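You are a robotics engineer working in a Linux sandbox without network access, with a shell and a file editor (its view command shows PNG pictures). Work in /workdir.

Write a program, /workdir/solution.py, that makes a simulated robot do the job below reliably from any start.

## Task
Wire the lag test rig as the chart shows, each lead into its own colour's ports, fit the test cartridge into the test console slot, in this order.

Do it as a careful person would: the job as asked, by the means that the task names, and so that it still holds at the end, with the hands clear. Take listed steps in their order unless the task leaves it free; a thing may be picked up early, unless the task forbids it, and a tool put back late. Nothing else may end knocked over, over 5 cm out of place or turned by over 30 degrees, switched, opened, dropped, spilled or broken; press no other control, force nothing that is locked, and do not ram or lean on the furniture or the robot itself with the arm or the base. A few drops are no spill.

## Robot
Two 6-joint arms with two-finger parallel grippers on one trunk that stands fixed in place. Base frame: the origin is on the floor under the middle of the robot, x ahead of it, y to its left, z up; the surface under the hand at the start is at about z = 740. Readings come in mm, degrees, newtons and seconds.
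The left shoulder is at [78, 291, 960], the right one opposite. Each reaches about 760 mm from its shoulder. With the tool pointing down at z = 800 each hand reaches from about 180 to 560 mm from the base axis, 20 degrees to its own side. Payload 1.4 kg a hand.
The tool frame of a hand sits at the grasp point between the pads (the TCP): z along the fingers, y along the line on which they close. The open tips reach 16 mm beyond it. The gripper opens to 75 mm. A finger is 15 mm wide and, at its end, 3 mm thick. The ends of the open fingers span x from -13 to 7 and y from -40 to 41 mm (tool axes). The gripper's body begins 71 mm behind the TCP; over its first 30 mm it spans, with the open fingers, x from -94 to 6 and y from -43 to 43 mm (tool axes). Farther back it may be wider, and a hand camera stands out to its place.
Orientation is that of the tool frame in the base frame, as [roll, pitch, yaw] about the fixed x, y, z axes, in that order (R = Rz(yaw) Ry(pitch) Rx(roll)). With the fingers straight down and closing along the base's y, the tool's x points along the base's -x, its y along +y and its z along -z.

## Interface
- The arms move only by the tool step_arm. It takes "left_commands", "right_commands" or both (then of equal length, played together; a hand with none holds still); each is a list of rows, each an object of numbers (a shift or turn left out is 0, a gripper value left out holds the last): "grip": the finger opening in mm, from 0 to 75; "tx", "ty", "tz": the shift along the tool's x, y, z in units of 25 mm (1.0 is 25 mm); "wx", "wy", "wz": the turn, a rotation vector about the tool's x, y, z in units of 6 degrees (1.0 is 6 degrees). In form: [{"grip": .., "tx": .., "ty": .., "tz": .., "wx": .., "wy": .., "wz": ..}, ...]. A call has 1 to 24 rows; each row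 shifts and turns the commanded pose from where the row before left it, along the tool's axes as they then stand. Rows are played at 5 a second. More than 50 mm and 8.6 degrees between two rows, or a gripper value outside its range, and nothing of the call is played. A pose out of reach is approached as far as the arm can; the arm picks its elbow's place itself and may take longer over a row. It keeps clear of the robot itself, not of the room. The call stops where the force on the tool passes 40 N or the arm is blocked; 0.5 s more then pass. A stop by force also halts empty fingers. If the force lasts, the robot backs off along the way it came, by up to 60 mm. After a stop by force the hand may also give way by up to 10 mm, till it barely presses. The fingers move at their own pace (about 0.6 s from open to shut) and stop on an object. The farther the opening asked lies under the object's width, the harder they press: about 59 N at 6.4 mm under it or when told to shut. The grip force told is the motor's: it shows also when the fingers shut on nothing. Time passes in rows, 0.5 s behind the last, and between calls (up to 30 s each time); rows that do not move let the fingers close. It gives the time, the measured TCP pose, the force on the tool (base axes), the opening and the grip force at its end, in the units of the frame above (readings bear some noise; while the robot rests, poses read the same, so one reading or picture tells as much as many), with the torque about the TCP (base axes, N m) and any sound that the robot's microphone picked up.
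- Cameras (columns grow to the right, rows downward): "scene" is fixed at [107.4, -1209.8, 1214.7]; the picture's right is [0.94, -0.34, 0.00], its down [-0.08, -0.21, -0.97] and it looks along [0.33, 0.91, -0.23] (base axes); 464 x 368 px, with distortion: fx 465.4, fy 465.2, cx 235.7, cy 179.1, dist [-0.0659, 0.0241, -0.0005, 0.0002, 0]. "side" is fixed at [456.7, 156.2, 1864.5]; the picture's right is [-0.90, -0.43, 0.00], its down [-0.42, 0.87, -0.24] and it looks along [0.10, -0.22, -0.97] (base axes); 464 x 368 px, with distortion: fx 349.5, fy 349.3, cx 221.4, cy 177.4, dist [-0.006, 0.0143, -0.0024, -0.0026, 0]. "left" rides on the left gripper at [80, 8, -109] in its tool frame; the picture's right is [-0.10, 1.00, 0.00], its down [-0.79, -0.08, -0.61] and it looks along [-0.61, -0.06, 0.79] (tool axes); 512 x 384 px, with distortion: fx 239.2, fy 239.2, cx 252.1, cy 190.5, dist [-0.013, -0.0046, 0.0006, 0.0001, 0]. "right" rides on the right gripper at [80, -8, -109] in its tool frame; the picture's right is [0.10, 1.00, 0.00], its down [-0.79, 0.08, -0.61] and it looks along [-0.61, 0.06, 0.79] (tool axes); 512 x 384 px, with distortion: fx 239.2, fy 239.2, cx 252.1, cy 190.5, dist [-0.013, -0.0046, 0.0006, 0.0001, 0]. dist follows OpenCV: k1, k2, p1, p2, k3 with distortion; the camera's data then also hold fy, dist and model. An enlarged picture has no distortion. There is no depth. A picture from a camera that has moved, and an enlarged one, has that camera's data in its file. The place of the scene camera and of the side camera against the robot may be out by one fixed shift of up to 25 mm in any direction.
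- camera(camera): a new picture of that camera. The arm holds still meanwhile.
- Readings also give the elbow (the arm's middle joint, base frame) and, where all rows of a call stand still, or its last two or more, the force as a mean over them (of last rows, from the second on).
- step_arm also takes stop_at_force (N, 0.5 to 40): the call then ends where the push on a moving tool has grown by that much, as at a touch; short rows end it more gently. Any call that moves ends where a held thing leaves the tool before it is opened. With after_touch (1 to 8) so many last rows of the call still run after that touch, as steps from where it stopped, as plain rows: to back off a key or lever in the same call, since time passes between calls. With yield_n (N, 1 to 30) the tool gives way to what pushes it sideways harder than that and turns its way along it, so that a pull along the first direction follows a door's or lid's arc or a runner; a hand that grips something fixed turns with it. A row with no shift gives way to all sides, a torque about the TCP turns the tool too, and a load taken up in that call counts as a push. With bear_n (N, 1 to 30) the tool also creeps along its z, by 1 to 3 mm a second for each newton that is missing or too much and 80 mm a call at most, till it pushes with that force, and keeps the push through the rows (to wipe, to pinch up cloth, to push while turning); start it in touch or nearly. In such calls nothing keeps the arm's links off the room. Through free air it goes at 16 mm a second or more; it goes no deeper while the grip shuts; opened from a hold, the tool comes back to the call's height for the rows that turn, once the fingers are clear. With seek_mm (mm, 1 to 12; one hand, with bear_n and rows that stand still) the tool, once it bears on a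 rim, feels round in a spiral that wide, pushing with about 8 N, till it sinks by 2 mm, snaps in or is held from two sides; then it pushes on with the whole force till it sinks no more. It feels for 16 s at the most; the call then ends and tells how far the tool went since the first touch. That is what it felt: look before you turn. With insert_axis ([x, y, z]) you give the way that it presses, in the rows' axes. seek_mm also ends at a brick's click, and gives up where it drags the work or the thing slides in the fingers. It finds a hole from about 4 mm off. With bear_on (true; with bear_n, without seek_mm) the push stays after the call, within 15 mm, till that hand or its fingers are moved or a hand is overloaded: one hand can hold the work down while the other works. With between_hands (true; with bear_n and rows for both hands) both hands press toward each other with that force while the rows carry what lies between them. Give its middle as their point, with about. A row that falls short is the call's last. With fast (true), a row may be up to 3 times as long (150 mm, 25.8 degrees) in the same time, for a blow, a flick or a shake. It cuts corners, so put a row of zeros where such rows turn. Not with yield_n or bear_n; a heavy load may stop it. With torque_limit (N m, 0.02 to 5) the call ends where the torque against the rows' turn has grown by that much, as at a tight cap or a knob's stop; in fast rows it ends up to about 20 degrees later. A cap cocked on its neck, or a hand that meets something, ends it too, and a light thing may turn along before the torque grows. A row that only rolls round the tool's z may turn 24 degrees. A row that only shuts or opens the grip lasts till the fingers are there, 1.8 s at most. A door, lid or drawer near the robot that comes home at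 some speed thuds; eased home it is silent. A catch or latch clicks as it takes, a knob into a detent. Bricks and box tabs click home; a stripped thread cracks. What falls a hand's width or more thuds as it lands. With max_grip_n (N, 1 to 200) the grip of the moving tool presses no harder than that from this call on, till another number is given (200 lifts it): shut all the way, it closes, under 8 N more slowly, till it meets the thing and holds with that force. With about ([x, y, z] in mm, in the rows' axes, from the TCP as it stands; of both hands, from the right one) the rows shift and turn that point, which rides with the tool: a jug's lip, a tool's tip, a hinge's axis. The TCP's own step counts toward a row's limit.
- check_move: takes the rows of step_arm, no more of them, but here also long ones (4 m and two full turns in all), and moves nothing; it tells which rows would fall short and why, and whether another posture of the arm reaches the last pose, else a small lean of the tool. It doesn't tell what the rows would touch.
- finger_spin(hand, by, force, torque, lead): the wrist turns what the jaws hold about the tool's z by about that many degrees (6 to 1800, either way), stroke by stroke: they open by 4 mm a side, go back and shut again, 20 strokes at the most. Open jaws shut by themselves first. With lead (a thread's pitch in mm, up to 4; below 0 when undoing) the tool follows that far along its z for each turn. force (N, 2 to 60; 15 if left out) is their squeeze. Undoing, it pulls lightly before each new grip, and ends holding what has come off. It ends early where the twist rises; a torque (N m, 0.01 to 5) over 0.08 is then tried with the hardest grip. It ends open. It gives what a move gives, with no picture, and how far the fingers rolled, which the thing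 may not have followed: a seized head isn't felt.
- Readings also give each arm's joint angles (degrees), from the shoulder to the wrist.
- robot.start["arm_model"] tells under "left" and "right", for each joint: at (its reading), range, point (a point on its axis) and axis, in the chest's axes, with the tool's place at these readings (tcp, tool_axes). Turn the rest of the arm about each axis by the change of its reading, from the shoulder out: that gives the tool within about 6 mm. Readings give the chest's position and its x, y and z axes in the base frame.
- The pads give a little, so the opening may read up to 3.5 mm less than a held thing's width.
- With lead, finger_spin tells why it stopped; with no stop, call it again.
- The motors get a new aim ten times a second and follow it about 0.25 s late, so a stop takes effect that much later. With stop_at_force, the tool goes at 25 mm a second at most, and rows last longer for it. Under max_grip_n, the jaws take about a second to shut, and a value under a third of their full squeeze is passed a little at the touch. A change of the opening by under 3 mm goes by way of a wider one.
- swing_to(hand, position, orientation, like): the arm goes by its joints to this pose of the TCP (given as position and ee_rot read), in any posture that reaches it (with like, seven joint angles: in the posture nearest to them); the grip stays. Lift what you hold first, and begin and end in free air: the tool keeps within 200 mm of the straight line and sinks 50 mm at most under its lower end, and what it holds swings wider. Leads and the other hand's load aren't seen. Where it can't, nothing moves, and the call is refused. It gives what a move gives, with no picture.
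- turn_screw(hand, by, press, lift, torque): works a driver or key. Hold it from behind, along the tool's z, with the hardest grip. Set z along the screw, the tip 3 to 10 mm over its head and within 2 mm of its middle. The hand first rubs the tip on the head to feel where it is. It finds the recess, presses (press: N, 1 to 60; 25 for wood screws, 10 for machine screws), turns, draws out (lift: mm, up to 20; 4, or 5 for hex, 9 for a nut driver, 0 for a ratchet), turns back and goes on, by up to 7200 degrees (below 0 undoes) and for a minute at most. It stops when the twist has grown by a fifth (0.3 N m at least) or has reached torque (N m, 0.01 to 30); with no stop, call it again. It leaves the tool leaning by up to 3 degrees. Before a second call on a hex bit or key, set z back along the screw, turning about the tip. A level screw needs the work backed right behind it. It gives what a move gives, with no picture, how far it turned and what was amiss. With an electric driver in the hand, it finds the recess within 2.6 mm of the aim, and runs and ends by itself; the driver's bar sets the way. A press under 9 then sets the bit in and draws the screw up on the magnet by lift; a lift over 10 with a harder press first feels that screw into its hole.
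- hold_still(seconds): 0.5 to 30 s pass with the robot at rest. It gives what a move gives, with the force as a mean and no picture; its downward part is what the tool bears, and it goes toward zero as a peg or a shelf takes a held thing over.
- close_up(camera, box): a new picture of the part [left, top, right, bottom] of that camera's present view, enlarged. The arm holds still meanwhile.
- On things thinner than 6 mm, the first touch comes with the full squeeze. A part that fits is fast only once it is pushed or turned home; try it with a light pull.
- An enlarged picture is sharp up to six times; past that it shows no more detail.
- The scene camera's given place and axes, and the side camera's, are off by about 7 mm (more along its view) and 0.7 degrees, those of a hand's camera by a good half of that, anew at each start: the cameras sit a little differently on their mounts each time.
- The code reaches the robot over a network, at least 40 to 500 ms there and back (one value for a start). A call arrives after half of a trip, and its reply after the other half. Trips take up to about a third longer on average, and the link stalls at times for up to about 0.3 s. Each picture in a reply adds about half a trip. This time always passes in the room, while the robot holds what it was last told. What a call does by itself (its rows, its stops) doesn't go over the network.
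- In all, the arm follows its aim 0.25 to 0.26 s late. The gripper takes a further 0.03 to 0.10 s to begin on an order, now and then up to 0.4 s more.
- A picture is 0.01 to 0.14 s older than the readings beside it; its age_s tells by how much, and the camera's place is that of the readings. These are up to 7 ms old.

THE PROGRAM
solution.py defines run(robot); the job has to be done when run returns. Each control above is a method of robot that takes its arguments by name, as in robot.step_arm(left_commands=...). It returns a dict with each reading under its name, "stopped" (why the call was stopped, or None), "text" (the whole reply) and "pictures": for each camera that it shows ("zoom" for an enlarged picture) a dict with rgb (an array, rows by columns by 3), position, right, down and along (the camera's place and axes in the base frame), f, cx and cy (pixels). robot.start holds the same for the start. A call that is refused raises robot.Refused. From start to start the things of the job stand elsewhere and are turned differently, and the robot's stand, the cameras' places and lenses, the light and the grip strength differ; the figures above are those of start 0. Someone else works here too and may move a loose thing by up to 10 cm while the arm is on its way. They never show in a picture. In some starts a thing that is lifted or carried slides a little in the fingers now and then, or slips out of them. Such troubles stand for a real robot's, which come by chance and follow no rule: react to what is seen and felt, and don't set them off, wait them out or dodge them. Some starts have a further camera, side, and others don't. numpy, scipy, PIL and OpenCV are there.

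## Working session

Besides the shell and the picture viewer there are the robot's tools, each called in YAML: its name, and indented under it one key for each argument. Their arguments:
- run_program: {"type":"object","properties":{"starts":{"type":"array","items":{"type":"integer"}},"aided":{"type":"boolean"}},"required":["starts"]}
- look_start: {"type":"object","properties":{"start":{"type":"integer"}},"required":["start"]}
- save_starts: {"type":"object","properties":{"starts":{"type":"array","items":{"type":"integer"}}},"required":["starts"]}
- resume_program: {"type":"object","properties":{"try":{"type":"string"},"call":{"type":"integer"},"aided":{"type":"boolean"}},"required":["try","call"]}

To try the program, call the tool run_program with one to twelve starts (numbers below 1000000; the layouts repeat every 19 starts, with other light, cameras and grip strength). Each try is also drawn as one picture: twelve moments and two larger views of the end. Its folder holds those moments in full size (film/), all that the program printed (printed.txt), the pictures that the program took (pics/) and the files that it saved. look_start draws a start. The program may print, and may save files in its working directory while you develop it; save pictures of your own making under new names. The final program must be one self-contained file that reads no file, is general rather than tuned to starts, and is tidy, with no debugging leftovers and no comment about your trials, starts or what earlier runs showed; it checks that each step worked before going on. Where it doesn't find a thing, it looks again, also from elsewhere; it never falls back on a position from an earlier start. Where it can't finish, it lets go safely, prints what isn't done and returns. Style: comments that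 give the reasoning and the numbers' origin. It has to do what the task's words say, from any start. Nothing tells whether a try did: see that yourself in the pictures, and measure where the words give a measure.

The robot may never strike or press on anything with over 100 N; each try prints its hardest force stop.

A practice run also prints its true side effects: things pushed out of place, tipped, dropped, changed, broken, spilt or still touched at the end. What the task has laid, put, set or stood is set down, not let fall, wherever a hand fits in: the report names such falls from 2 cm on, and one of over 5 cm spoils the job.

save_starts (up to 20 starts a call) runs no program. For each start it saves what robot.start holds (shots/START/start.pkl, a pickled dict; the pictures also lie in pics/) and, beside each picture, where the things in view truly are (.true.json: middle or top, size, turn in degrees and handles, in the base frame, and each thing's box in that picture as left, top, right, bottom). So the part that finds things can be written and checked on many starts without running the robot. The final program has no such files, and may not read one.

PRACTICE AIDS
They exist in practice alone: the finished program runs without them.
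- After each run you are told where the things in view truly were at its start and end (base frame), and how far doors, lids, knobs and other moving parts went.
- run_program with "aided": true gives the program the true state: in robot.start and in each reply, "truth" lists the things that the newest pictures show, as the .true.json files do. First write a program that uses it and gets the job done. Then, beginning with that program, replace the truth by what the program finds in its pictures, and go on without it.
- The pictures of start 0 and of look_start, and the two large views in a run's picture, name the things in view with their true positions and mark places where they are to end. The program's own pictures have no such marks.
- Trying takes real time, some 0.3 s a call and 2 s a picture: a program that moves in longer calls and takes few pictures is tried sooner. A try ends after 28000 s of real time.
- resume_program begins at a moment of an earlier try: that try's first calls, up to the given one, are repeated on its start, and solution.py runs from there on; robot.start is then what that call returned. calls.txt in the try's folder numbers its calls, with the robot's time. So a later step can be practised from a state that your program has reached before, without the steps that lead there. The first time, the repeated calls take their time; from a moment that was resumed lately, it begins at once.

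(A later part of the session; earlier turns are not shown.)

View /workdir/tmp/a.png

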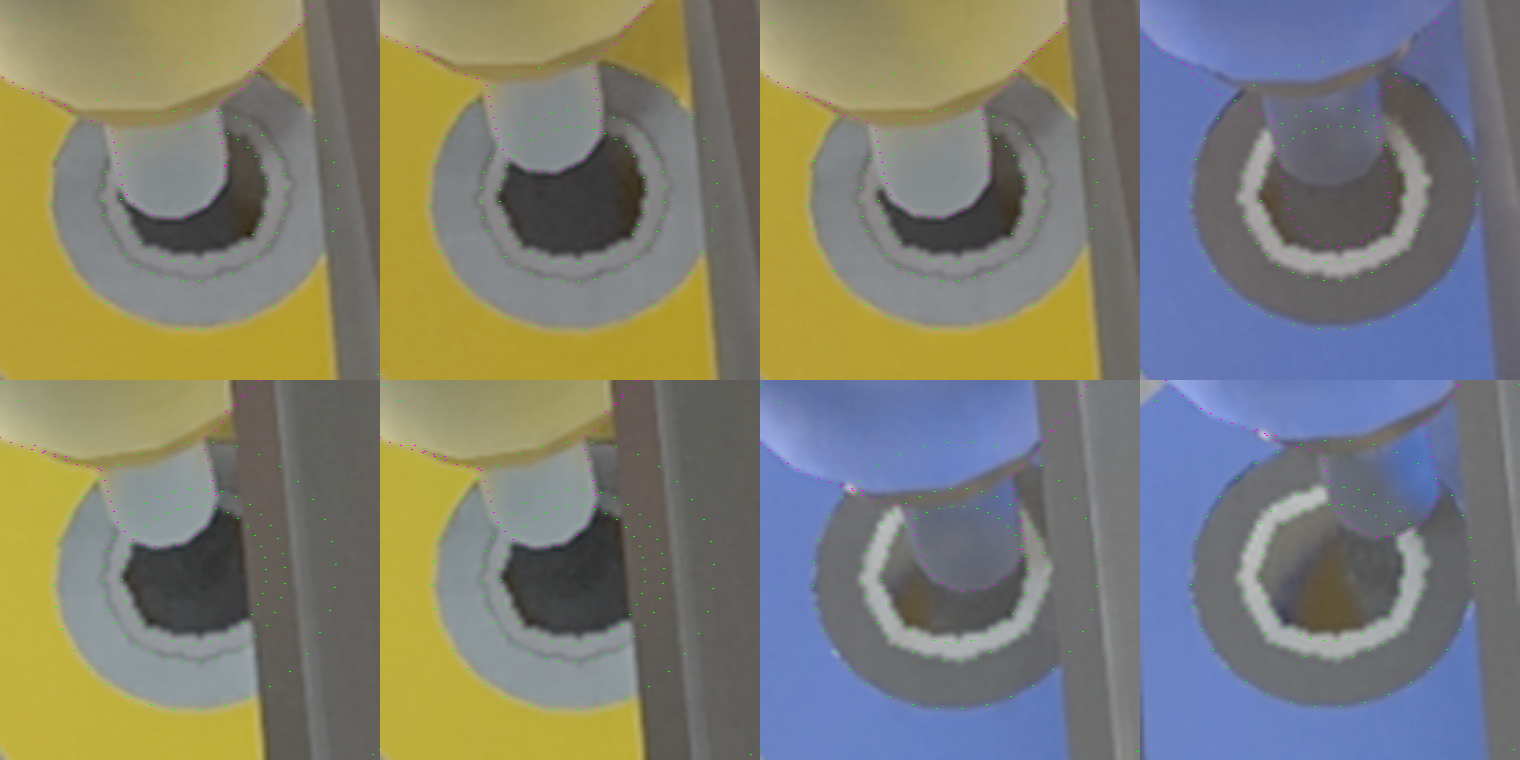

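```bash
cd /workdir && ls && wc -l src/* dev/*.py && cat src/a_head.py src/b_arm.py
```

```text
build.py
dev
mont.py
pics
runs
shots
solution.py
src
start0
tmp
    89 src/a_head.py
   227 src/b_arm.py
    89 src/c_picture.py
   215 src/d_rig.py
    92 src/e_edges.py
    47 src/f_plug.py
    86 src/m_job.py
    19 dev/exp1.py
    38 dev/exp2.py
    66 dev/exp3.py
    13 dev/exp4.py
    44 dev/fitkin.py
    28 dev/hooks.py
    28 dev/kin.py
    52 dev/lib0.py
    15 dev/mont.py
    25 dev/replay.py
    92 dev/sfm.py
    17 dev/show.py
   941 dev/sol.py
    20 dev/t1.py
    12 dev/t2.py
    23 dev/t3.py
    10 dev/t4.py
    13 dev/t5.py
    14 dev/t_start.py
    30 dev/test_cal.py
    43 dev/tune_finger.py
    50 dev/tune_plug.py
    36 dev/tune_plug2.py
    15 dev/util.py
  2489 total
"""Wire the lag test rig (seven leads, fourteen plugs), then fit the test cartridge.

The arms' readings are some degrees off, so the program first calibrates both arms on the rig's
own port rings and goes on refining that with every picture of them. Each plug is measured where
it lies, again in the fingers, and is then steered to its hole in enlarged pictures that show pin
and ring together. Lengths are mm, angles degrees, forces N. Sizes of things were measured in
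enlarged pictures; where things stand is always found anew.
"""
import itertools

import cv2
import numpy as np
from scipy import ndimage
from scipy.spatial import cKDTree

X, Y, Z = np.eye(3)

# ---------------------------------------------------------------------------- the things' sizes
# The rig's frame: origin on the bench under the first port, x into the fronts, y to the left.
# The ports in the chart's order, with each one's distance to the right of the first.
PORTS = [("yellow", 0), ("white", 36),
         ("yellow", 135), ("white", 169), ("green", 219), ("blue", 253), ("red", 287),
         ("green", 357), ("blue", 391), ("red", 425), ("black", 487), ("purple", 523),
         ("black", 600), ("purple", 636)]
PORT_HEIGHT = 28.0
# Radii at which a port changes colour: hole, metal rim, casing, coloured ring, grey border.
RING_EDGES = np.array([2.3, 2.9, 4.5, 8.3, 9.1])
# Hues with the bench balanced to BENCH_RGB; white and black are told by brightness.
HUES = {"red": 2, "yellow": 49, "green": 128, "blue": 226, "purple": 274}
BENCH_RGB = np.array([0.54, 0.50, 0.43], np.float32)


class Failed(Exception):
    """A step did not work; the message says what was seen or felt."""


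# ------------------------------------------------------------------------------------- geometry
def rot(vector):
    """Rotation matrix of a rotation vector in degrees."""
    return cv2.Rodrigues(np.radians(np.asarray(vector, float)))[0]


def rotvec(matrix):
    """Rotation vector in degrees; cv2 rounds tiny turns to zero, so those are read off directly."""
    sine = (matrix - matrix.T)[[2, 0, 1], [1, 2, 0]] / 2
    small = norm(sine) < 1e-3 and np.trace(matrix) > 0
    return np.degrees(sine if small else cv2.Rodrigues(matrix)[0].ravel())


def norm(v):
    return np.linalg.norm(v, axis=-1)


def unit(v):
    return v / np.maximum(norm(v), 1e-9)[..., None]


def wrap(angle):
    return (angle + 180) % 360 - 180


def heading(v):
    return np.degrees(np.arctan2(v[1], v[0]))


def level(yaw):
    """The level unit vector with that heading."""
    return np.array([np.cos(np.radians(yaw)), np.sin(np.radians(yaw)), 0.0])


def orthonormal(matrix):
    u, _, v = np.linalg.svd(matrix)
    return u @ v


def hand_axes(pitch, yaw=0.0, roll=0.0):
    """Tool axes with the fingers raised by pitch from straight down toward the heading yaw."""
    return rot(yaw * Z) @ rot(roll * X) @ rot(-pitch * Y) @ np.diag([-1.0, 1.0, -1.0])


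def grid(origin, axis_a, values_a, axis_b, values_b):
    """Points of a plane: rows run along axis_a, columns along axis_b."""
    return origin + values_a[:, None, None] * axis_a + values_b[None, :, None] * axis_b


def box_corners(low, high):
    return np.array(list(itertools.product(*zip(low, high))), float)


# --------------------------------------------------------------------------------------- an arm
JOINTS = [0, 1, 3, 4, 5, 6]                     # the third of the seven listed joints is a dummy
# Identified from the gap between commanded and read angles, in free air and pressing on the bench.
STIFFNESS = np.radians([80, 80, 80, 10, 10, 10])            # N m per degree
FRICTION = np.array([0.35, 1.3, 1.0, 0.65, 0.6, 0.6])       # degrees of lag before a joint moves
DAMPING = np.array([0, 0, 0, 0.15, 0.15, 0.15])             # s by which the wrist trails the rest
# Identified by comparing the readings with camera poses from pictures: behind the motor each
# joint has some play (degrees) and gives elastically (degrees per N m).
PLAY = np.array([0.14, 0, 0, 0, 0.2, 0.05])
GIVE = np.array([0.06, 0.035, 0.02, 0.2, 0.2, 0.5])
# At rest a joint sticks, and then jumps. The smallest steps come from a kick of one row: the step
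# is KICK_GAIN times what the kick has over KICK, at least LEAST_STEP, give or take STEP_SCATTER.
KICK, KICK_GAIN = np.array([1.0, 2.4, 1.3, 1.3, 1.15, 1.2]), 0.43
LEAST_STEP = np.array([0.1, 0.18, 0.3, 0.2, 0.17, 0.2])
STEP_SCATTER = np.array([0.12, 0.15, 0.25, 0.12, 0.12, 0.2])
ROW_TIME = 0.2
# A finger as convex pieces, by their corners: tool x, distance out from the pad's face, tool z.
# First the pad and the rounded tip behind it, which are exact; then the rest, which is generous.
FINGER = [[(5.2, 0, 13.8), (-5.7, 0, 13.8), (-27.1, 0, -10.8), (5.2, 1, 13.8), (5.2, 4, -20.8)],
          [(5.2, 1.65, 14.75), (5.2, 2.35, 14.65), (5.2, 3.1, 13.6), (5.2, 9.3, -20.8),
           (5.2, 1, 13.8), (5.2, 1, -20.8)],
          [(6, 0, -20), (6, 9.3, -20), (-27, 0, -10), (-27, 8, -10), (6, 0, -71), (6, 25, -52),
           (6, 25, -71), (-94, 0, -52), (-94, 25, -52), (-94, 25, -71)]]


def finger_pieces(gap, pieces=FINGER):
    """Corner points (tool frame) of the convex pieces of both fingers at that opening."""
    return [(np.array(piece) + gap / 2 * Y) * [1, side, 1] for side in (-1, 1) for piece in pieces]


class Arm:
    """Kinematics and joint-space control of one arm. Poses are true ones unless called read."""

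    def __init__(self, robot, side):
        self.robot, self.side, self.sign = robot, side, 1 if side == "left" else -1
        model = robot.start["arm_model"][side]
        chest = np.round(robot.start["chest position"])
        self.zero = np.array(model["at"])[JOINTS]
        self.points = np.array(model["point"])[JOINTS] + chest
        self.axes = unit(np.array(model["axis"])[JOINTS])
        self.tcp = np.array(model["tcp"]) + chest
        self.tool = orthonormal(np.array(model["tool_axes"]).T)
        self.low, self.high = (np.array(model["range"])[JOINTS] + [2, -2]).T
        self.low[2] = 18.0                      # the elbow is straight at 14 and is stopped at 16
        first = robot.start["pictures"][side]
        self.mount = self.tool.T @ (first["position"] - self.tcp)
        self.mount_axes = self.tool.T @ camera_axes(first)
        # Calibrated errors: joint zeros (6), camera shift (3), camera turn (3), and the error of
        # the TCP in the start pose (3), which is only some mm however wrong the joint zeros are.
        self.errors = np.zeros(15)
        self.start_levers = self.jacobian(self.zero)[:3]
        self.lag = np.array([-FRICTION, FRICTION])          # when last moving down, and up
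        self.kick = np.array([KICK, KICK])
        self.command = (self.tcp.copy(), self.tool.copy())
        self.q_command = self.zero.copy()
        self.take(robot.start)

    def forward(self, q):
        """TCP, tool axes, and each joint's axis and a point on it, at the joint angles q."""
        turn, shift, axes, points = np.eye(3), np.zeros(3), [], []
        for axis, point, angle in zip(self.axes, self.points, q - self.zero):
            axes.append(turn @ axis)
            points.append(turn @ point + shift)
            step = rot(axis * angle)
            shift, turn = shift + turn @ (point - step @ point), turn @ step
        return turn @ self.tcp + shift, turn @ self.tool, np.array(axes), np.array(points)

    def jacobian(self, q, point=np.zeros(3)):
        """Shift of a tool point (mm) and turn of the tool (degrees) per degree of each joint."""
        p, r, axes, points = self.forward(q)
        return np.vstack([np.radians(np.cross(axes, p + r @ point - points)).T, axes.T])

    def inverse(self, p, r, q):
        """Joint angles near q for that pose, or None if it is out of reach."""
        for _ in range(40):
            now, axes = self.forward(q)[:2]
            miss = np.r_[p - now, rotvec(r @ axes.T)]
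            if abs(miss).max() < 0.01:
                return q
            j = self.jacobian(q)
            step = np.linalg.solve(j.T @ j + 1e-4 * np.eye(6), j.T @ miss)
            q = np.clip(q + step / max(1, abs(step).max() / 20), self.low - 3, self.high + 6)
        return None

    def weight_torque(self, q):
        """What the motors need to carry the arm; rough link masses (kg) are good enough."""
        p, r, axes, at = self.forward(q)
        masses = [(1.5, (at[1] + at[2]) / 2), (1.0, (at[2] + at[3]) / 2), (0.45, at[4]),
                  (0.4, at[5]), (0.7, p + r @ [-40, 0, -80])]
        torque = np.zeros(6)
        for n, (mass, centre) in enumerate(masses, 2):
            torque[:n] += (np.cross(centre - at[:n], mass * 9.81e-3 * Z) * axes[:n]).sum(1)
        return torque

    def misreading(self, torque):
        """True minus read joint angles under those motor torques."""
        return self.errors[:6] - PLAY * np.tanh(torque / 0.2) - GIVE * torque

    @property
    def base_shift(self):
        return self.errors[12:] - self.start_levers @ self.errors[:6]

    def motor_torque(self, q):
        return self.weight_torque(q) + STIFFNESS * (self.q_command - q)

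    def pose(self):
        p, r = self.forward(self.q + self.misreading(self.motor_torque(self.q)))[:2]
        return p + self.base_shift, r

    def angles_for(self, p, r, near=None):
        """The readings at which the hand truly has that pose, or None if out of reach."""
        q = self.inverse(p - self.base_shift, r, self.q if near is None else near)
        if q is None:
            return None
        q = q - self.misreading(self.weight_torque(q))
        return q if np.all((q > self.low) & (q < self.high)) else None

    def take(self, reply):
        self.reply = reply
        # The angles are rounded to 0.1 degrees, which is 0.9 mm at the hand; its position is finer.
        q = np.array(reply[self.side + "_joint angles"])[JOINTS]
        levers = self.jacobian(q)[:3]
        miss = reply[self.side + "_position"] - self.forward(q)[0]
        self.q = q + levers.T @ np.linalg.solve(levers @ levers.T + 20 * np.eye(3), miss)
        self.gap = reply[self.side + "_finger_gap"]
        self.force = np.array(reply[self.side + "_wrist_force"])

    def play(self, commands, grip=None, rest=2):
        """Command these joint angles, one a row, then let the slow wrist come to rest."""
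        rows, (p, r) = [], self.command
        for q in commands:
            goal, axes = self.forward(np.clip(q, self.low - 1, self.high + 1))[:2]
            shift, turn = goal - p, rotvec(r.T @ axes)
            parts = int(max(norm(shift) / 48, norm(turn) / 8.3)) + 1    # a row's limits
            for _ in range(parts):
                values = np.r_[r.T @ shift / 25, turn / 6] / parts
                rows.append(dict(zip(("tx", "ty", "tz", "wx", "wy", "wz"), map(float, values))))
                r = r @ rot(turn / parts)
            p, self.q_command = goal, np.clip(q, self.low - 1, self.high + 1)
        rows += [{"tx": 0.0} for _ in range(rest)]
        if grip is not None:
            rows[0]["grip"] = float(grip)
        self.command = (p, r)
        for first in range(0, len(rows), 24):
            self.take(self.robot.step_arm(**{self.side + "_commands": rows[first:first + 24]}))
            if self.reply["stopped"] or "out of reach" in self.reply["text"]:
                # The robot then goes on from about where the tool has got to.
                self.q_command, self.command = self.q, self.forward(self.q)[:2]
                log("STOP", self.reply["text"][:1200])  # DEV
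                raise Failed(f"{self.side} arm: {self.reply['stopped'] or 'out of reach'}")

    def grip(self, opening):
        self.play([], grip=opening, rest=2)

    def load(self, force, point, q=None):
        """How far the command must lead each joint for a tool point to press with that force."""
        lever = np.degrees(self.jacobian(self.q if q is None else q, point)[:3]) / 1000
        return lever.T @ force / STIFFNESS

    def follow(self, path, grip=None, rest=2):
        """Move the joints along path, leading each by its friction in the way that it goes."""
        commands, before = [], self.q
        lead = np.clip(self.q_command - self.q, *self.lag)
        for q in path:
            step = q - before
            wanted = np.where(step > 0, self.lag[1], self.lag[0])
            lead = np.where(abs(step) > 0.02, wanted, 0.8 * lead)
            commands.append(q + lead + DAMPING * step / ROW_TIME)
            before = q
        start = self.q
        self.play(commands + [path[-1] + lead], grip, rest - 1)
        # A joint that has just slid to rest in free air shows its present friction.
        slid = ((self.q - start) * np.sign(step) > 0.15) & (abs(step) > 0.02)
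        seen = np.clip((self.q_command - self.q) * np.sign(step), 0.3 * FRICTION, 1.5 * FRICTION)
        for joint in np.flatnonzero(slid):
            way = int(step[joint] > 0)
            self.lag[way, joint] += 0.5 * (seen[joint] * np.sign(step[joint]) - self.lag[way, joint])

    def move(self, *poses, grip=None, step=30.0, rest=2):
        """Go through the poses (position, axes) in straight lines, by step mm a row."""
        (p, r), q, path = self.pose(), self.q, []
        for goal, axes in poses:
            turn = rotvec(axes @ r.T)
            parts = int(max(norm(goal - p) / step, norm(turn) / 6)) + 1
            for share in np.arange(1, parts + 1) / parts:
                found = self.angles_for(p + share * (goal - p), rot(share * turn) @ r, q)
                if found is not None:
                    q = found
                    path.append(q)
                elif share == 1 and goal is poses[-1][0]:
                    raise Failed(f"the {self.side} hand cannot reach {np.round(goal)}")
            p, r = goal, axes
        self.follow(path, grip, rest)

    def nudge(self, step):
        """A small step of the joints: by kicks if it is tiny, learning how hard they must be."""
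        start, way = self.q, (step > 0).astype(int)
        if abs(step).max() > 1.5:
            return self.follow([start + step / 2, start + step])
        kick = np.sign(step) * (self.kick[way, range(6)] + abs(step) / KICK_GAIN)
        self.play([start + kick, start + step], rest=0)
        short = (step - (self.q - start)) * np.sign(step)
        self.kick[way, range(6)] = np.clip(self.kick[way, range(6)] + 0.5 * short / KICK_GAIN,
                                           0.3 * KICK, 1.7 * KICK)
        log("   nudge", step, self.q - start, lvl=2)  # DEV

    def settle(self, point, target, axes, tolerance, weights=np.eye(3), tries=6):
        """Nudge till the readings put a tool point on target; weights say which misses matter.

        Every joint that moves adds scatter, so the set of joints that promises most is used.
        """
        for left in range(tries, -1, -1):
            p, r = self.pose()
            miss = np.r_[weights @ (target - p - r @ point), 0.25 * rotvec(axes @ r.T)]
            log("  settle", miss[:3], miss[3:] * 4, lvl=2)  # DEV
            if norm(miss[:3]) < tolerance and norm(miss[3:]) < 0.6 or not left:
                return norm(miss[:3])
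            levers = self.jacobian(self.q, point)
            levers, options = np.vstack([weights @ levers[:3], 0.25 * levers[3:]]), []
            for used in np.array(list(itertools.product((0, 1), repeat=6)))[1:]:
                step = np.linalg.lstsq(levers * used, miss, rcond=1e-6)[0]
                step = used * np.sign(step) * np.maximum(abs(step), LEAST_STEP)
                scatter = levers * (used * STEP_SCATTER + 0.1 * abs(step))
                options.append((norm(miss - levers @ step) ** 2 + (scatter ** 2).sum(), list(step)))
            self.nudge(np.array(min(options)[1]))
```

```bash
cd /workdir && cat src/c_picture.py src/d_rig.py
```

```text
# ------------------------------------------------------------------------------------- pictures
def camera_axes(data):
    return orthonormal(np.array([data["right"], data["down"], data["along"]], float).T)


class Picture:
    """A hand camera's picture, with the arm's state when it was taken."""

    def __init__(self, data, arm):
        self.arm, self.gap = arm, arm.gap
        self.rgb = np.asarray(data["rgb"], np.float32)
        self.size = np.array(self.rgb.shape[1::-1])
        self.focal = np.array([data["f"], data.get("fy", data["f"])])
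        self.centre = np.array([data["cx"], data["cy"]])
        self.dist = data.get("dist", np.zeros(5))
        # The camera's place is told more finely than the joint angles, so these are taken from it.
        axes = camera_axes(data) @ arm.mount_axes.T
        q = arm.inverse(data["position"] - axes @ arm.mount, axes, arm.q)
        self.q = arm.q = arm.q if q is None else q
        self.torque = arm.motor_torque(self.q)
        self.wobble = np.zeros(6)               # joint errors of this picture alone
        self.place()

    def place(self):
        """Work out where hand and camera truly were, from the present calibration."""
        arm = self.arm
        self.true_q = self.q + arm.misreading(self.torque) + self.wobble
        tcp, self.tool, self.joint_axes, joint_points = arm.forward(self.true_q)
        self.tcp, self.joint_points = tcp + arm.base_shift, joint_points + arm.base_shift
        self.eye = self.tcp + self.tool @ (arm.mount + arm.errors[6:9])
        self.axes = self.tool @ rot(arm.errors[9:12]) @ arm.mount_axes

    def from_tool(self, points):
        return self.tcp + np.asarray(points, float) @ self.tool.T

    def to_tool(self, points):
        return (points - self.tcp) @ self.tool

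    def project(self, points):
        local = (points - self.eye) @ self.axes
        x, y = np.moveaxis(local[..., :2] / np.maximum(local[..., 2:], 1.0), -1, 0)
        k1, k2, p1, p2, _ = self.dist
        r2 = np.minimum(x * x + y * y, 2.5)     # past the picture's corner the lens model folds back
        near = r2 < 2.5
        radial = 1 + k1 * r2 + k2 * r2 * r2
        u = x * radial + near * (2 * p1 * x * y + p2 * (r2 + 2 * x * x))
        v = y * radial + near * (2 * p2 * x * y + p1 * (r2 + 2 * y * y))
        return np.stack([u, v], -1) * self.focal + self.centre

    def scale(self, point):
        """Pixels per mm at that point."""
        return self.focal[0] / max((point - self.eye) @ self.axes[:, 2], 1.0)

    def sample(self, pixels, image=None):
        """Values at a two-dimensional array of pixel places; zero outside the picture."""
        pixels = np.clip(pixels, -9, 9999).astype(np.float32)
        return cv2.remap(self.rgb if image is None else image, pixels, None, cv2.INTER_LINEAR)

    def cover(self, pieces, margin):
        """Mask of what convex pieces (corner points) hide, grown by margin pixels."""
        mask = np.zeros(self.rgb.shape[:2], np.uint8)
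        for corners in pieces:
            hull = cv2.convexHull(np.clip(self.project(corners), -9999, 9999).round().astype(np.int32))
            cv2.fillConvexPoly(mask, hull, 1)
            cv2.polylines(mask, [hull], True, 1, 2 * int(margin) + 1)
        return mask

    def clear(self, margin=1.0, also=()):
        """1 where the room is seen, 0 on the own gripper (grown by margin mm) and on `also`."""
        body = box_corners((-94, -48, -95), (6, 48, -62))
        pieces = [self.from_tool(piece) for piece in finger_pieces(self.gap) + [body]]
        mask = 1 - self.cover(pieces + list(also), margin * self.scale(self.tcp))
        mask[[0, -1]] = mask[:, [0, -1]] = 0
        return mask.astype(np.float32)


def hue_strength(rgb, colour):
    """Saturation where a white-balanced pixel has that lead's hue, falling to 0 at 30 degrees off."""
    hue, saturation, value = np.moveaxis(cv2.cvtColor(rgb.astype(np.float32), cv2.COLOR_RGB2HSV), -1, 0)
    match = np.clip(2 - abs(wrap(hue - HUES[colour])) / (8 if colour == "yellow" else 15), 0, 1)
    return match * saturation * np.clip(value / 0.15, 0, 1)


def peaks(score, floor, spacing):
    """Index tuples of the local maxima above floor, best first."""
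    found = np.argwhere((score > floor) & (score == ndimage.maximum_filter(score, spacing)))
    return sorted(map(tuple, found), key=lambda index: -score[index])


# ---------------------------------------------------------------- the rig, and calibration on it
class Rig:
    """Where the rig stands and how both arms misread: one least-squares fit to all sightings."""

    # Spread of the unknowns before any picture. The rig: x, y, bench height, heading. An arm: as
    # Arm.errors, from the robot's description (2 to 6 degrees in all; camera 4 mm, 0.4 degrees).
    RIG_SPREAD = [100, 300, 4, 10]
    ARM_SPREAD = [0.5, 0.5, 0.5, 2, 2, 2] + [3] * 3 + [0.4] * 3 + [4, 6, 3]
    WOBBLE = np.array([0.04, 0.03, 0.03, 0.05, 0.07, 0.07])     # what the arm's model leaves over

    def __init__(self, arms):
        self.arms = arms
        self.guess = np.array([550.0, 340, 737, 0])   # at the edge of reach, on the bench, facing us
        self.pose = self.guess.copy()
        self.sightings = []
        self.bench_rgb = {}

    @property
    def axes(self):
        return rot(self.pose[3] * Z)

    @property
    def bench(self):
        return self.pose[2]

    def world(self, points):
        return self.pose[:3] + np.asarray(points, float) @ self.axes.T

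    def local(self, points):
        return (points - self.pose[:3]) @ self.axes

    def port(self, index):
        return self.world([0, -PORTS[index][1], PORT_HEIGHT])

    def balanced(self, picture):
        """The picture with its camera's colour cast and brightness taken out."""
        return picture.rgb / self.bench_rgb[picture.arm] * BENCH_RGB

    def learn_bench_colour(self, picture):
        points = grid(picture.eye * [1, 1, 0] + self.bench * Z, X, np.arange(0, 250, 3.0),
                      Y, np.arange(-120, 120, 3.0))
        pixels = picture.project(points)
        seen = (picture.sample(pixels, picture.clear(6)) > 0.99) & (self.local(points)[..., 0] < -50)
        self.bench_rgb[picture.arm] = np.median(picture.sample(pixels)[seen], 0)

    def linearise(self, picture, points, pixels, on_tool):
        """Pixel misses of one sighting, and their slopes by the unknowns and by the wobble."""
        arm = picture.arm
        picture.wobble = np.zeros(6)
        picture.place()
        at = picture.from_tool(points) if on_tool else self.world(points)
        seen = picture.project(at)
        by_point = np.stack([picture.project(at + 0.01 * axis) - seen for axis in (X, Y, Z)], -1) * 100

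        def turning(axes, centres):
            return np.radians(np.cross(axes, at[:, None] - centres)).transpose(0, 2, 1)

        slopes = np.zeros((len(at), 2, 4 + 15 * len(self.arms)))
        by_joint, by_base = np.zeros((len(at), 2, 6)), -by_point * (not on_tool)
        if not on_tool:
            by_joint = -by_point @ turning(picture.joint_axes, picture.joint_points)
            slopes[..., :4] = np.dstack([by_point, by_point @ turning(Z[None], self.pose[:3])])
        first = 4 + 15 * self.arms.index(arm)
        slopes[..., first:first + 15] = np.dstack(
            [by_joint - by_base @ arm.start_levers, -by_point @ picture.tool,
             -by_point @ turning(picture.tool.T, picture.eye), by_base])
        return (pixels - seen).ravel(), slopes.reshape(2 * len(at), -1), by_joint.reshape(-1, 6)

    def add(self, picture, points, pixels, noise, on_tool=False):
        """Take in points (rig frame, or tool frame) seen at pixels, and fit everything anew."""
        self.sightings.append((picture, np.array(points, float), np.array(pixels), noise, on_tool,
                               np.ones(2 * len(points))))
        spread = np.array(self.RIG_SPREAD + self.ARM_SPREAD * len(self.arms)) + 1e-4
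        for round_ in range(8):
            now = np.concatenate([self.pose - self.guess] + [arm.errors for arm in self.arms])
            normal, pull, parts = np.diag(spread ** -2), -now / spread ** 2, []
            for shot, where, seen, sigma, fixed, trust in self.sightings:
                miss, slopes, by_joint = self.linearise(shot, where, seen, fixed)
                weight = np.linalg.inv(np.diag(sigma ** 2 / trust)
                                       + by_joint * self.WOBBLE ** 2 @ by_joint.T)
                normal += slopes.T @ weight @ slopes
                pull += slopes.T @ weight @ miss
                parts.append((miss, slopes, by_joint, weight))
            step = np.linalg.solve(normal, pull)
            self.pose = self.pose + step[:4]
            for arm, change in zip(self.arms, step[4:].reshape(-1, 15)):
                arm.errors = arm.errors + change
            change = 0
            for (shot, _, _, sigma, _, trust), (miss, slopes, by_joint, weight) in zip(self.sightings, parts):
                miss = miss - slopes @ step
                shot.wobble = self.WOBBLE ** 2 * (by_joint.T @ weight @ miss)
                shot.place()
                if round_:                      # a ring that was mistaken loses its say
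                    new = 1 / (1 + ((miss - by_joint @ shot.wobble) / (3 * sigma)) ** 2)
                    change, trust[:] = max(change, abs(new - trust).max()), new
                shot.left_over = miss - by_joint @ shot.wobble  # DEV
            if round_ and abs(step).max() < 0.05 and change < 0.1:
                break
        self.cov = np.linalg.inv(normal)  # DEV

    def match_rings(self, picture, depth):
        """Pixels of coloured rings by port index, found without knowing where the rig stands.

        The picture is redrawn on a plane that far behind the supposed fronts. However wrong the
        pose, the row of rings then maps to the ports' spacing by a projective map of a line,
        which any three of them fix.
        """
        _, across, up = self.axes.T
        foot = self.world([depth, self.local(picture.eye)[1], 0])
        points = grid(foot, up, np.arange(-40.0, 100), -across, np.arange(-420.0, 420))
        pixels = picture.project(points)
        front = picture.sample(pixels, self.balanced(picture) * picture.clear(4)[..., None])
        radius = np.hypot(*np.mgrid[-15:16, -15:16])
        ring, around = (radius > 4.5) & (radius < 8.3), (radius > 11) & (radius < 15) | (radius < 2)
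        kernel = (ring / ring.sum() - 2 * around / around.sum()).astype(np.float32)
        spots = []
        for colour in HUES:
            score = cv2.filter2D(hue_strength(front, colour), -1, kernel)
            spots += [(colour, spot) for spot in peaks(score, 0.2, 21)[:4]]
        pairs = [(index, spot) for colour, spot in spots
                 for index, port in enumerate(PORTS) if port[0] == colour]
        if len(pairs) < 8:
            return {}
        along = np.array([PORTS[index][1] for index, _ in pairs], float)
        row, column = np.array([spot for _, spot in pairs], float).T
        best, best_score = [], 0
        for three in map(list, itertools.combinations(np.argsort(along), 3)):
            ratio = np.diff(column[three]) / np.maximum(np.diff(along[three]), 1e-6)
            if ratio.min() < 0.6 or ratio.max() > 1.6:
                continue
            s, u = along[three], column[three]
            a, b, c = np.linalg.solve(np.c_[s, np.ones(3), -s * u], u)
            line = np.polyfit(u, row[three], 1)
            miss = np.hypot((a * along + b) / (c * along + 1) - column, np.polyval(line, column) - row)
            score = np.maximum(1 - (miss / 4) ** 2, 0).sum()
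            if score > best_score and abs(line[0]) < 0.25 and abs(c) < 1e-3:
                best, best_score = np.flatnonzero(miss < 4), score
        return {pairs[k][0]: pixels[pairs[k][1]] for k in best} if len(best) >= 5 else {}

    def fit_ring(self, picture, index, clear, reach):
        """The exact pixel of a port's middle, looked for within reach mm; None if it isn't seen.

        The middle is the point about which six rings of one colour each explain the patch best.
        """
        _, across, up = self.axes.T
        centre = self.port(index)
        scale = picture.scale(centre)
        pitch, blur = max(0.2, 0.5 / scale), max(0.12, 0.75 / scale)
        steps = np.arange(-10.5 - reach, 10.5 + reach, pitch)
        pixels = picture.project(grid(centre, across, steps, up, steps))
        seen = picture.sample(pixels, clear) > 0.99
        colours = picture.sample(pixels)[seen]
        places = np.stack(np.meshgrid(steps, steps, indexing="ij"), -1)[seen]
        enough = 0.22 * np.pi * (10.5 / pitch) ** 2

        def explain(middle, softness, stride=1, trust=None):
            offset = places[::stride] - middle
            radius = norm(offset)
            inside = radius < 10.5
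            if inside.sum() * stride < enough:
                return None
            offset, radius, values = offset[inside], radius[inside], colours[::stride][inside]
            edge = np.tanh((radius[:, None] - RING_EDGES) / (1.25 * softness))
            basis = np.c_[edge, np.ones(len(edge))]
            weighted = basis.T * (1 if trust is None else trust[inside])
            levels = np.linalg.solve(weighted @ basis + np.diag([0.3] * 5 + [0]), weighted @ values)
            rest = values - basis @ levels
            slope = (1 - edge ** 2) / (1.25 * softness) @ levels[:5]
            return rest.var(0).sum() / (values.var(0).sum() + 1), inside, rest, slope, unit(offset)

        shifts = np.arange(-reach, reach + 0.1, 0.75)
        tried = [(explain(np.array(m), max(blur, 0.4), 3), m) for m in itertools.product(shifts, shifts)]
        tried = [(fit[0], m) for fit, m in tried if fit is not None]
        if not tried:
            return None
        middle, trust = np.array(min(tried)[1]), np.ones(len(places))
        for softness in [max(blur, 0.4)] * 3 + [blur] * 5:
            fit = explain(middle, softness, trust=trust)
            if fit is None:
                return None
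            unexplained, inside, rest, slope, outward = fit
            trust[inside] = 1 / (1 + (norm(rest) / (4 * np.median(norm(rest)))) ** 2)
            normal = outward.T * (trust[inside] * (slope ** 2).sum(1)) @ outward + np.eye(2)
            middle = middle - np.linalg.solve(normal, outward.T @ (trust[inside] * (slope * rest).sum(1)))
        log("  ring", index, middle, round(unexplained, 2), lvl=2)  # DEV
        if unexplained > 0.35 or abs(middle).max() > reach + 0.75:
            return None
        return picture.project(centre + middle[0] * across + middle[1] * up)

    def sight(self, picture, hidden=(), search=False):
        """Improve the calibration with the rings in a picture; returns the ports that were seen."""
        if search:
            depths = (0, -25, 25) if self.sightings else (0, -30, 30, -60, 60, -90, -120)
            rough = max((self.match_rings(picture, depth) for depth in depths), key=len)
            log("  rough", list(rough))  # DEV
            if rough:
                self.add(picture, [self.local(self.port(i)) for i in rough], list(rough.values()), 1.5)
                self.sightings.pop()
            elif not any(shot.arm is picture.arm for shot, *_ in self.sightings):
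                return []
        clear = picture.clear(5 if search else 0.3, hidden)
        found = {}
        for index in range(len(PORTS)):
            sight_line = self.port(index) - picture.eye
            pixel = picture.project(self.port(index))
            facing = unit(sight_line) @ self.axes[:, 0]
            if facing > 0.45 and norm(sight_line) < 480 and np.all(abs(pixel / picture.size - 0.5) < 0.5):
                found[index] = self.fit_ring(picture, index, clear, 3.0)
        found = {index: pixel for index, pixel in found.items() if pixel is not None}
        if found:
            noise = 0.25 + 0.06 * picture.scale(self.port(min(found)))
            self.add(picture, [self.local(self.port(i)) for i in found], list(found.values()), noise)
        return list(found)
```

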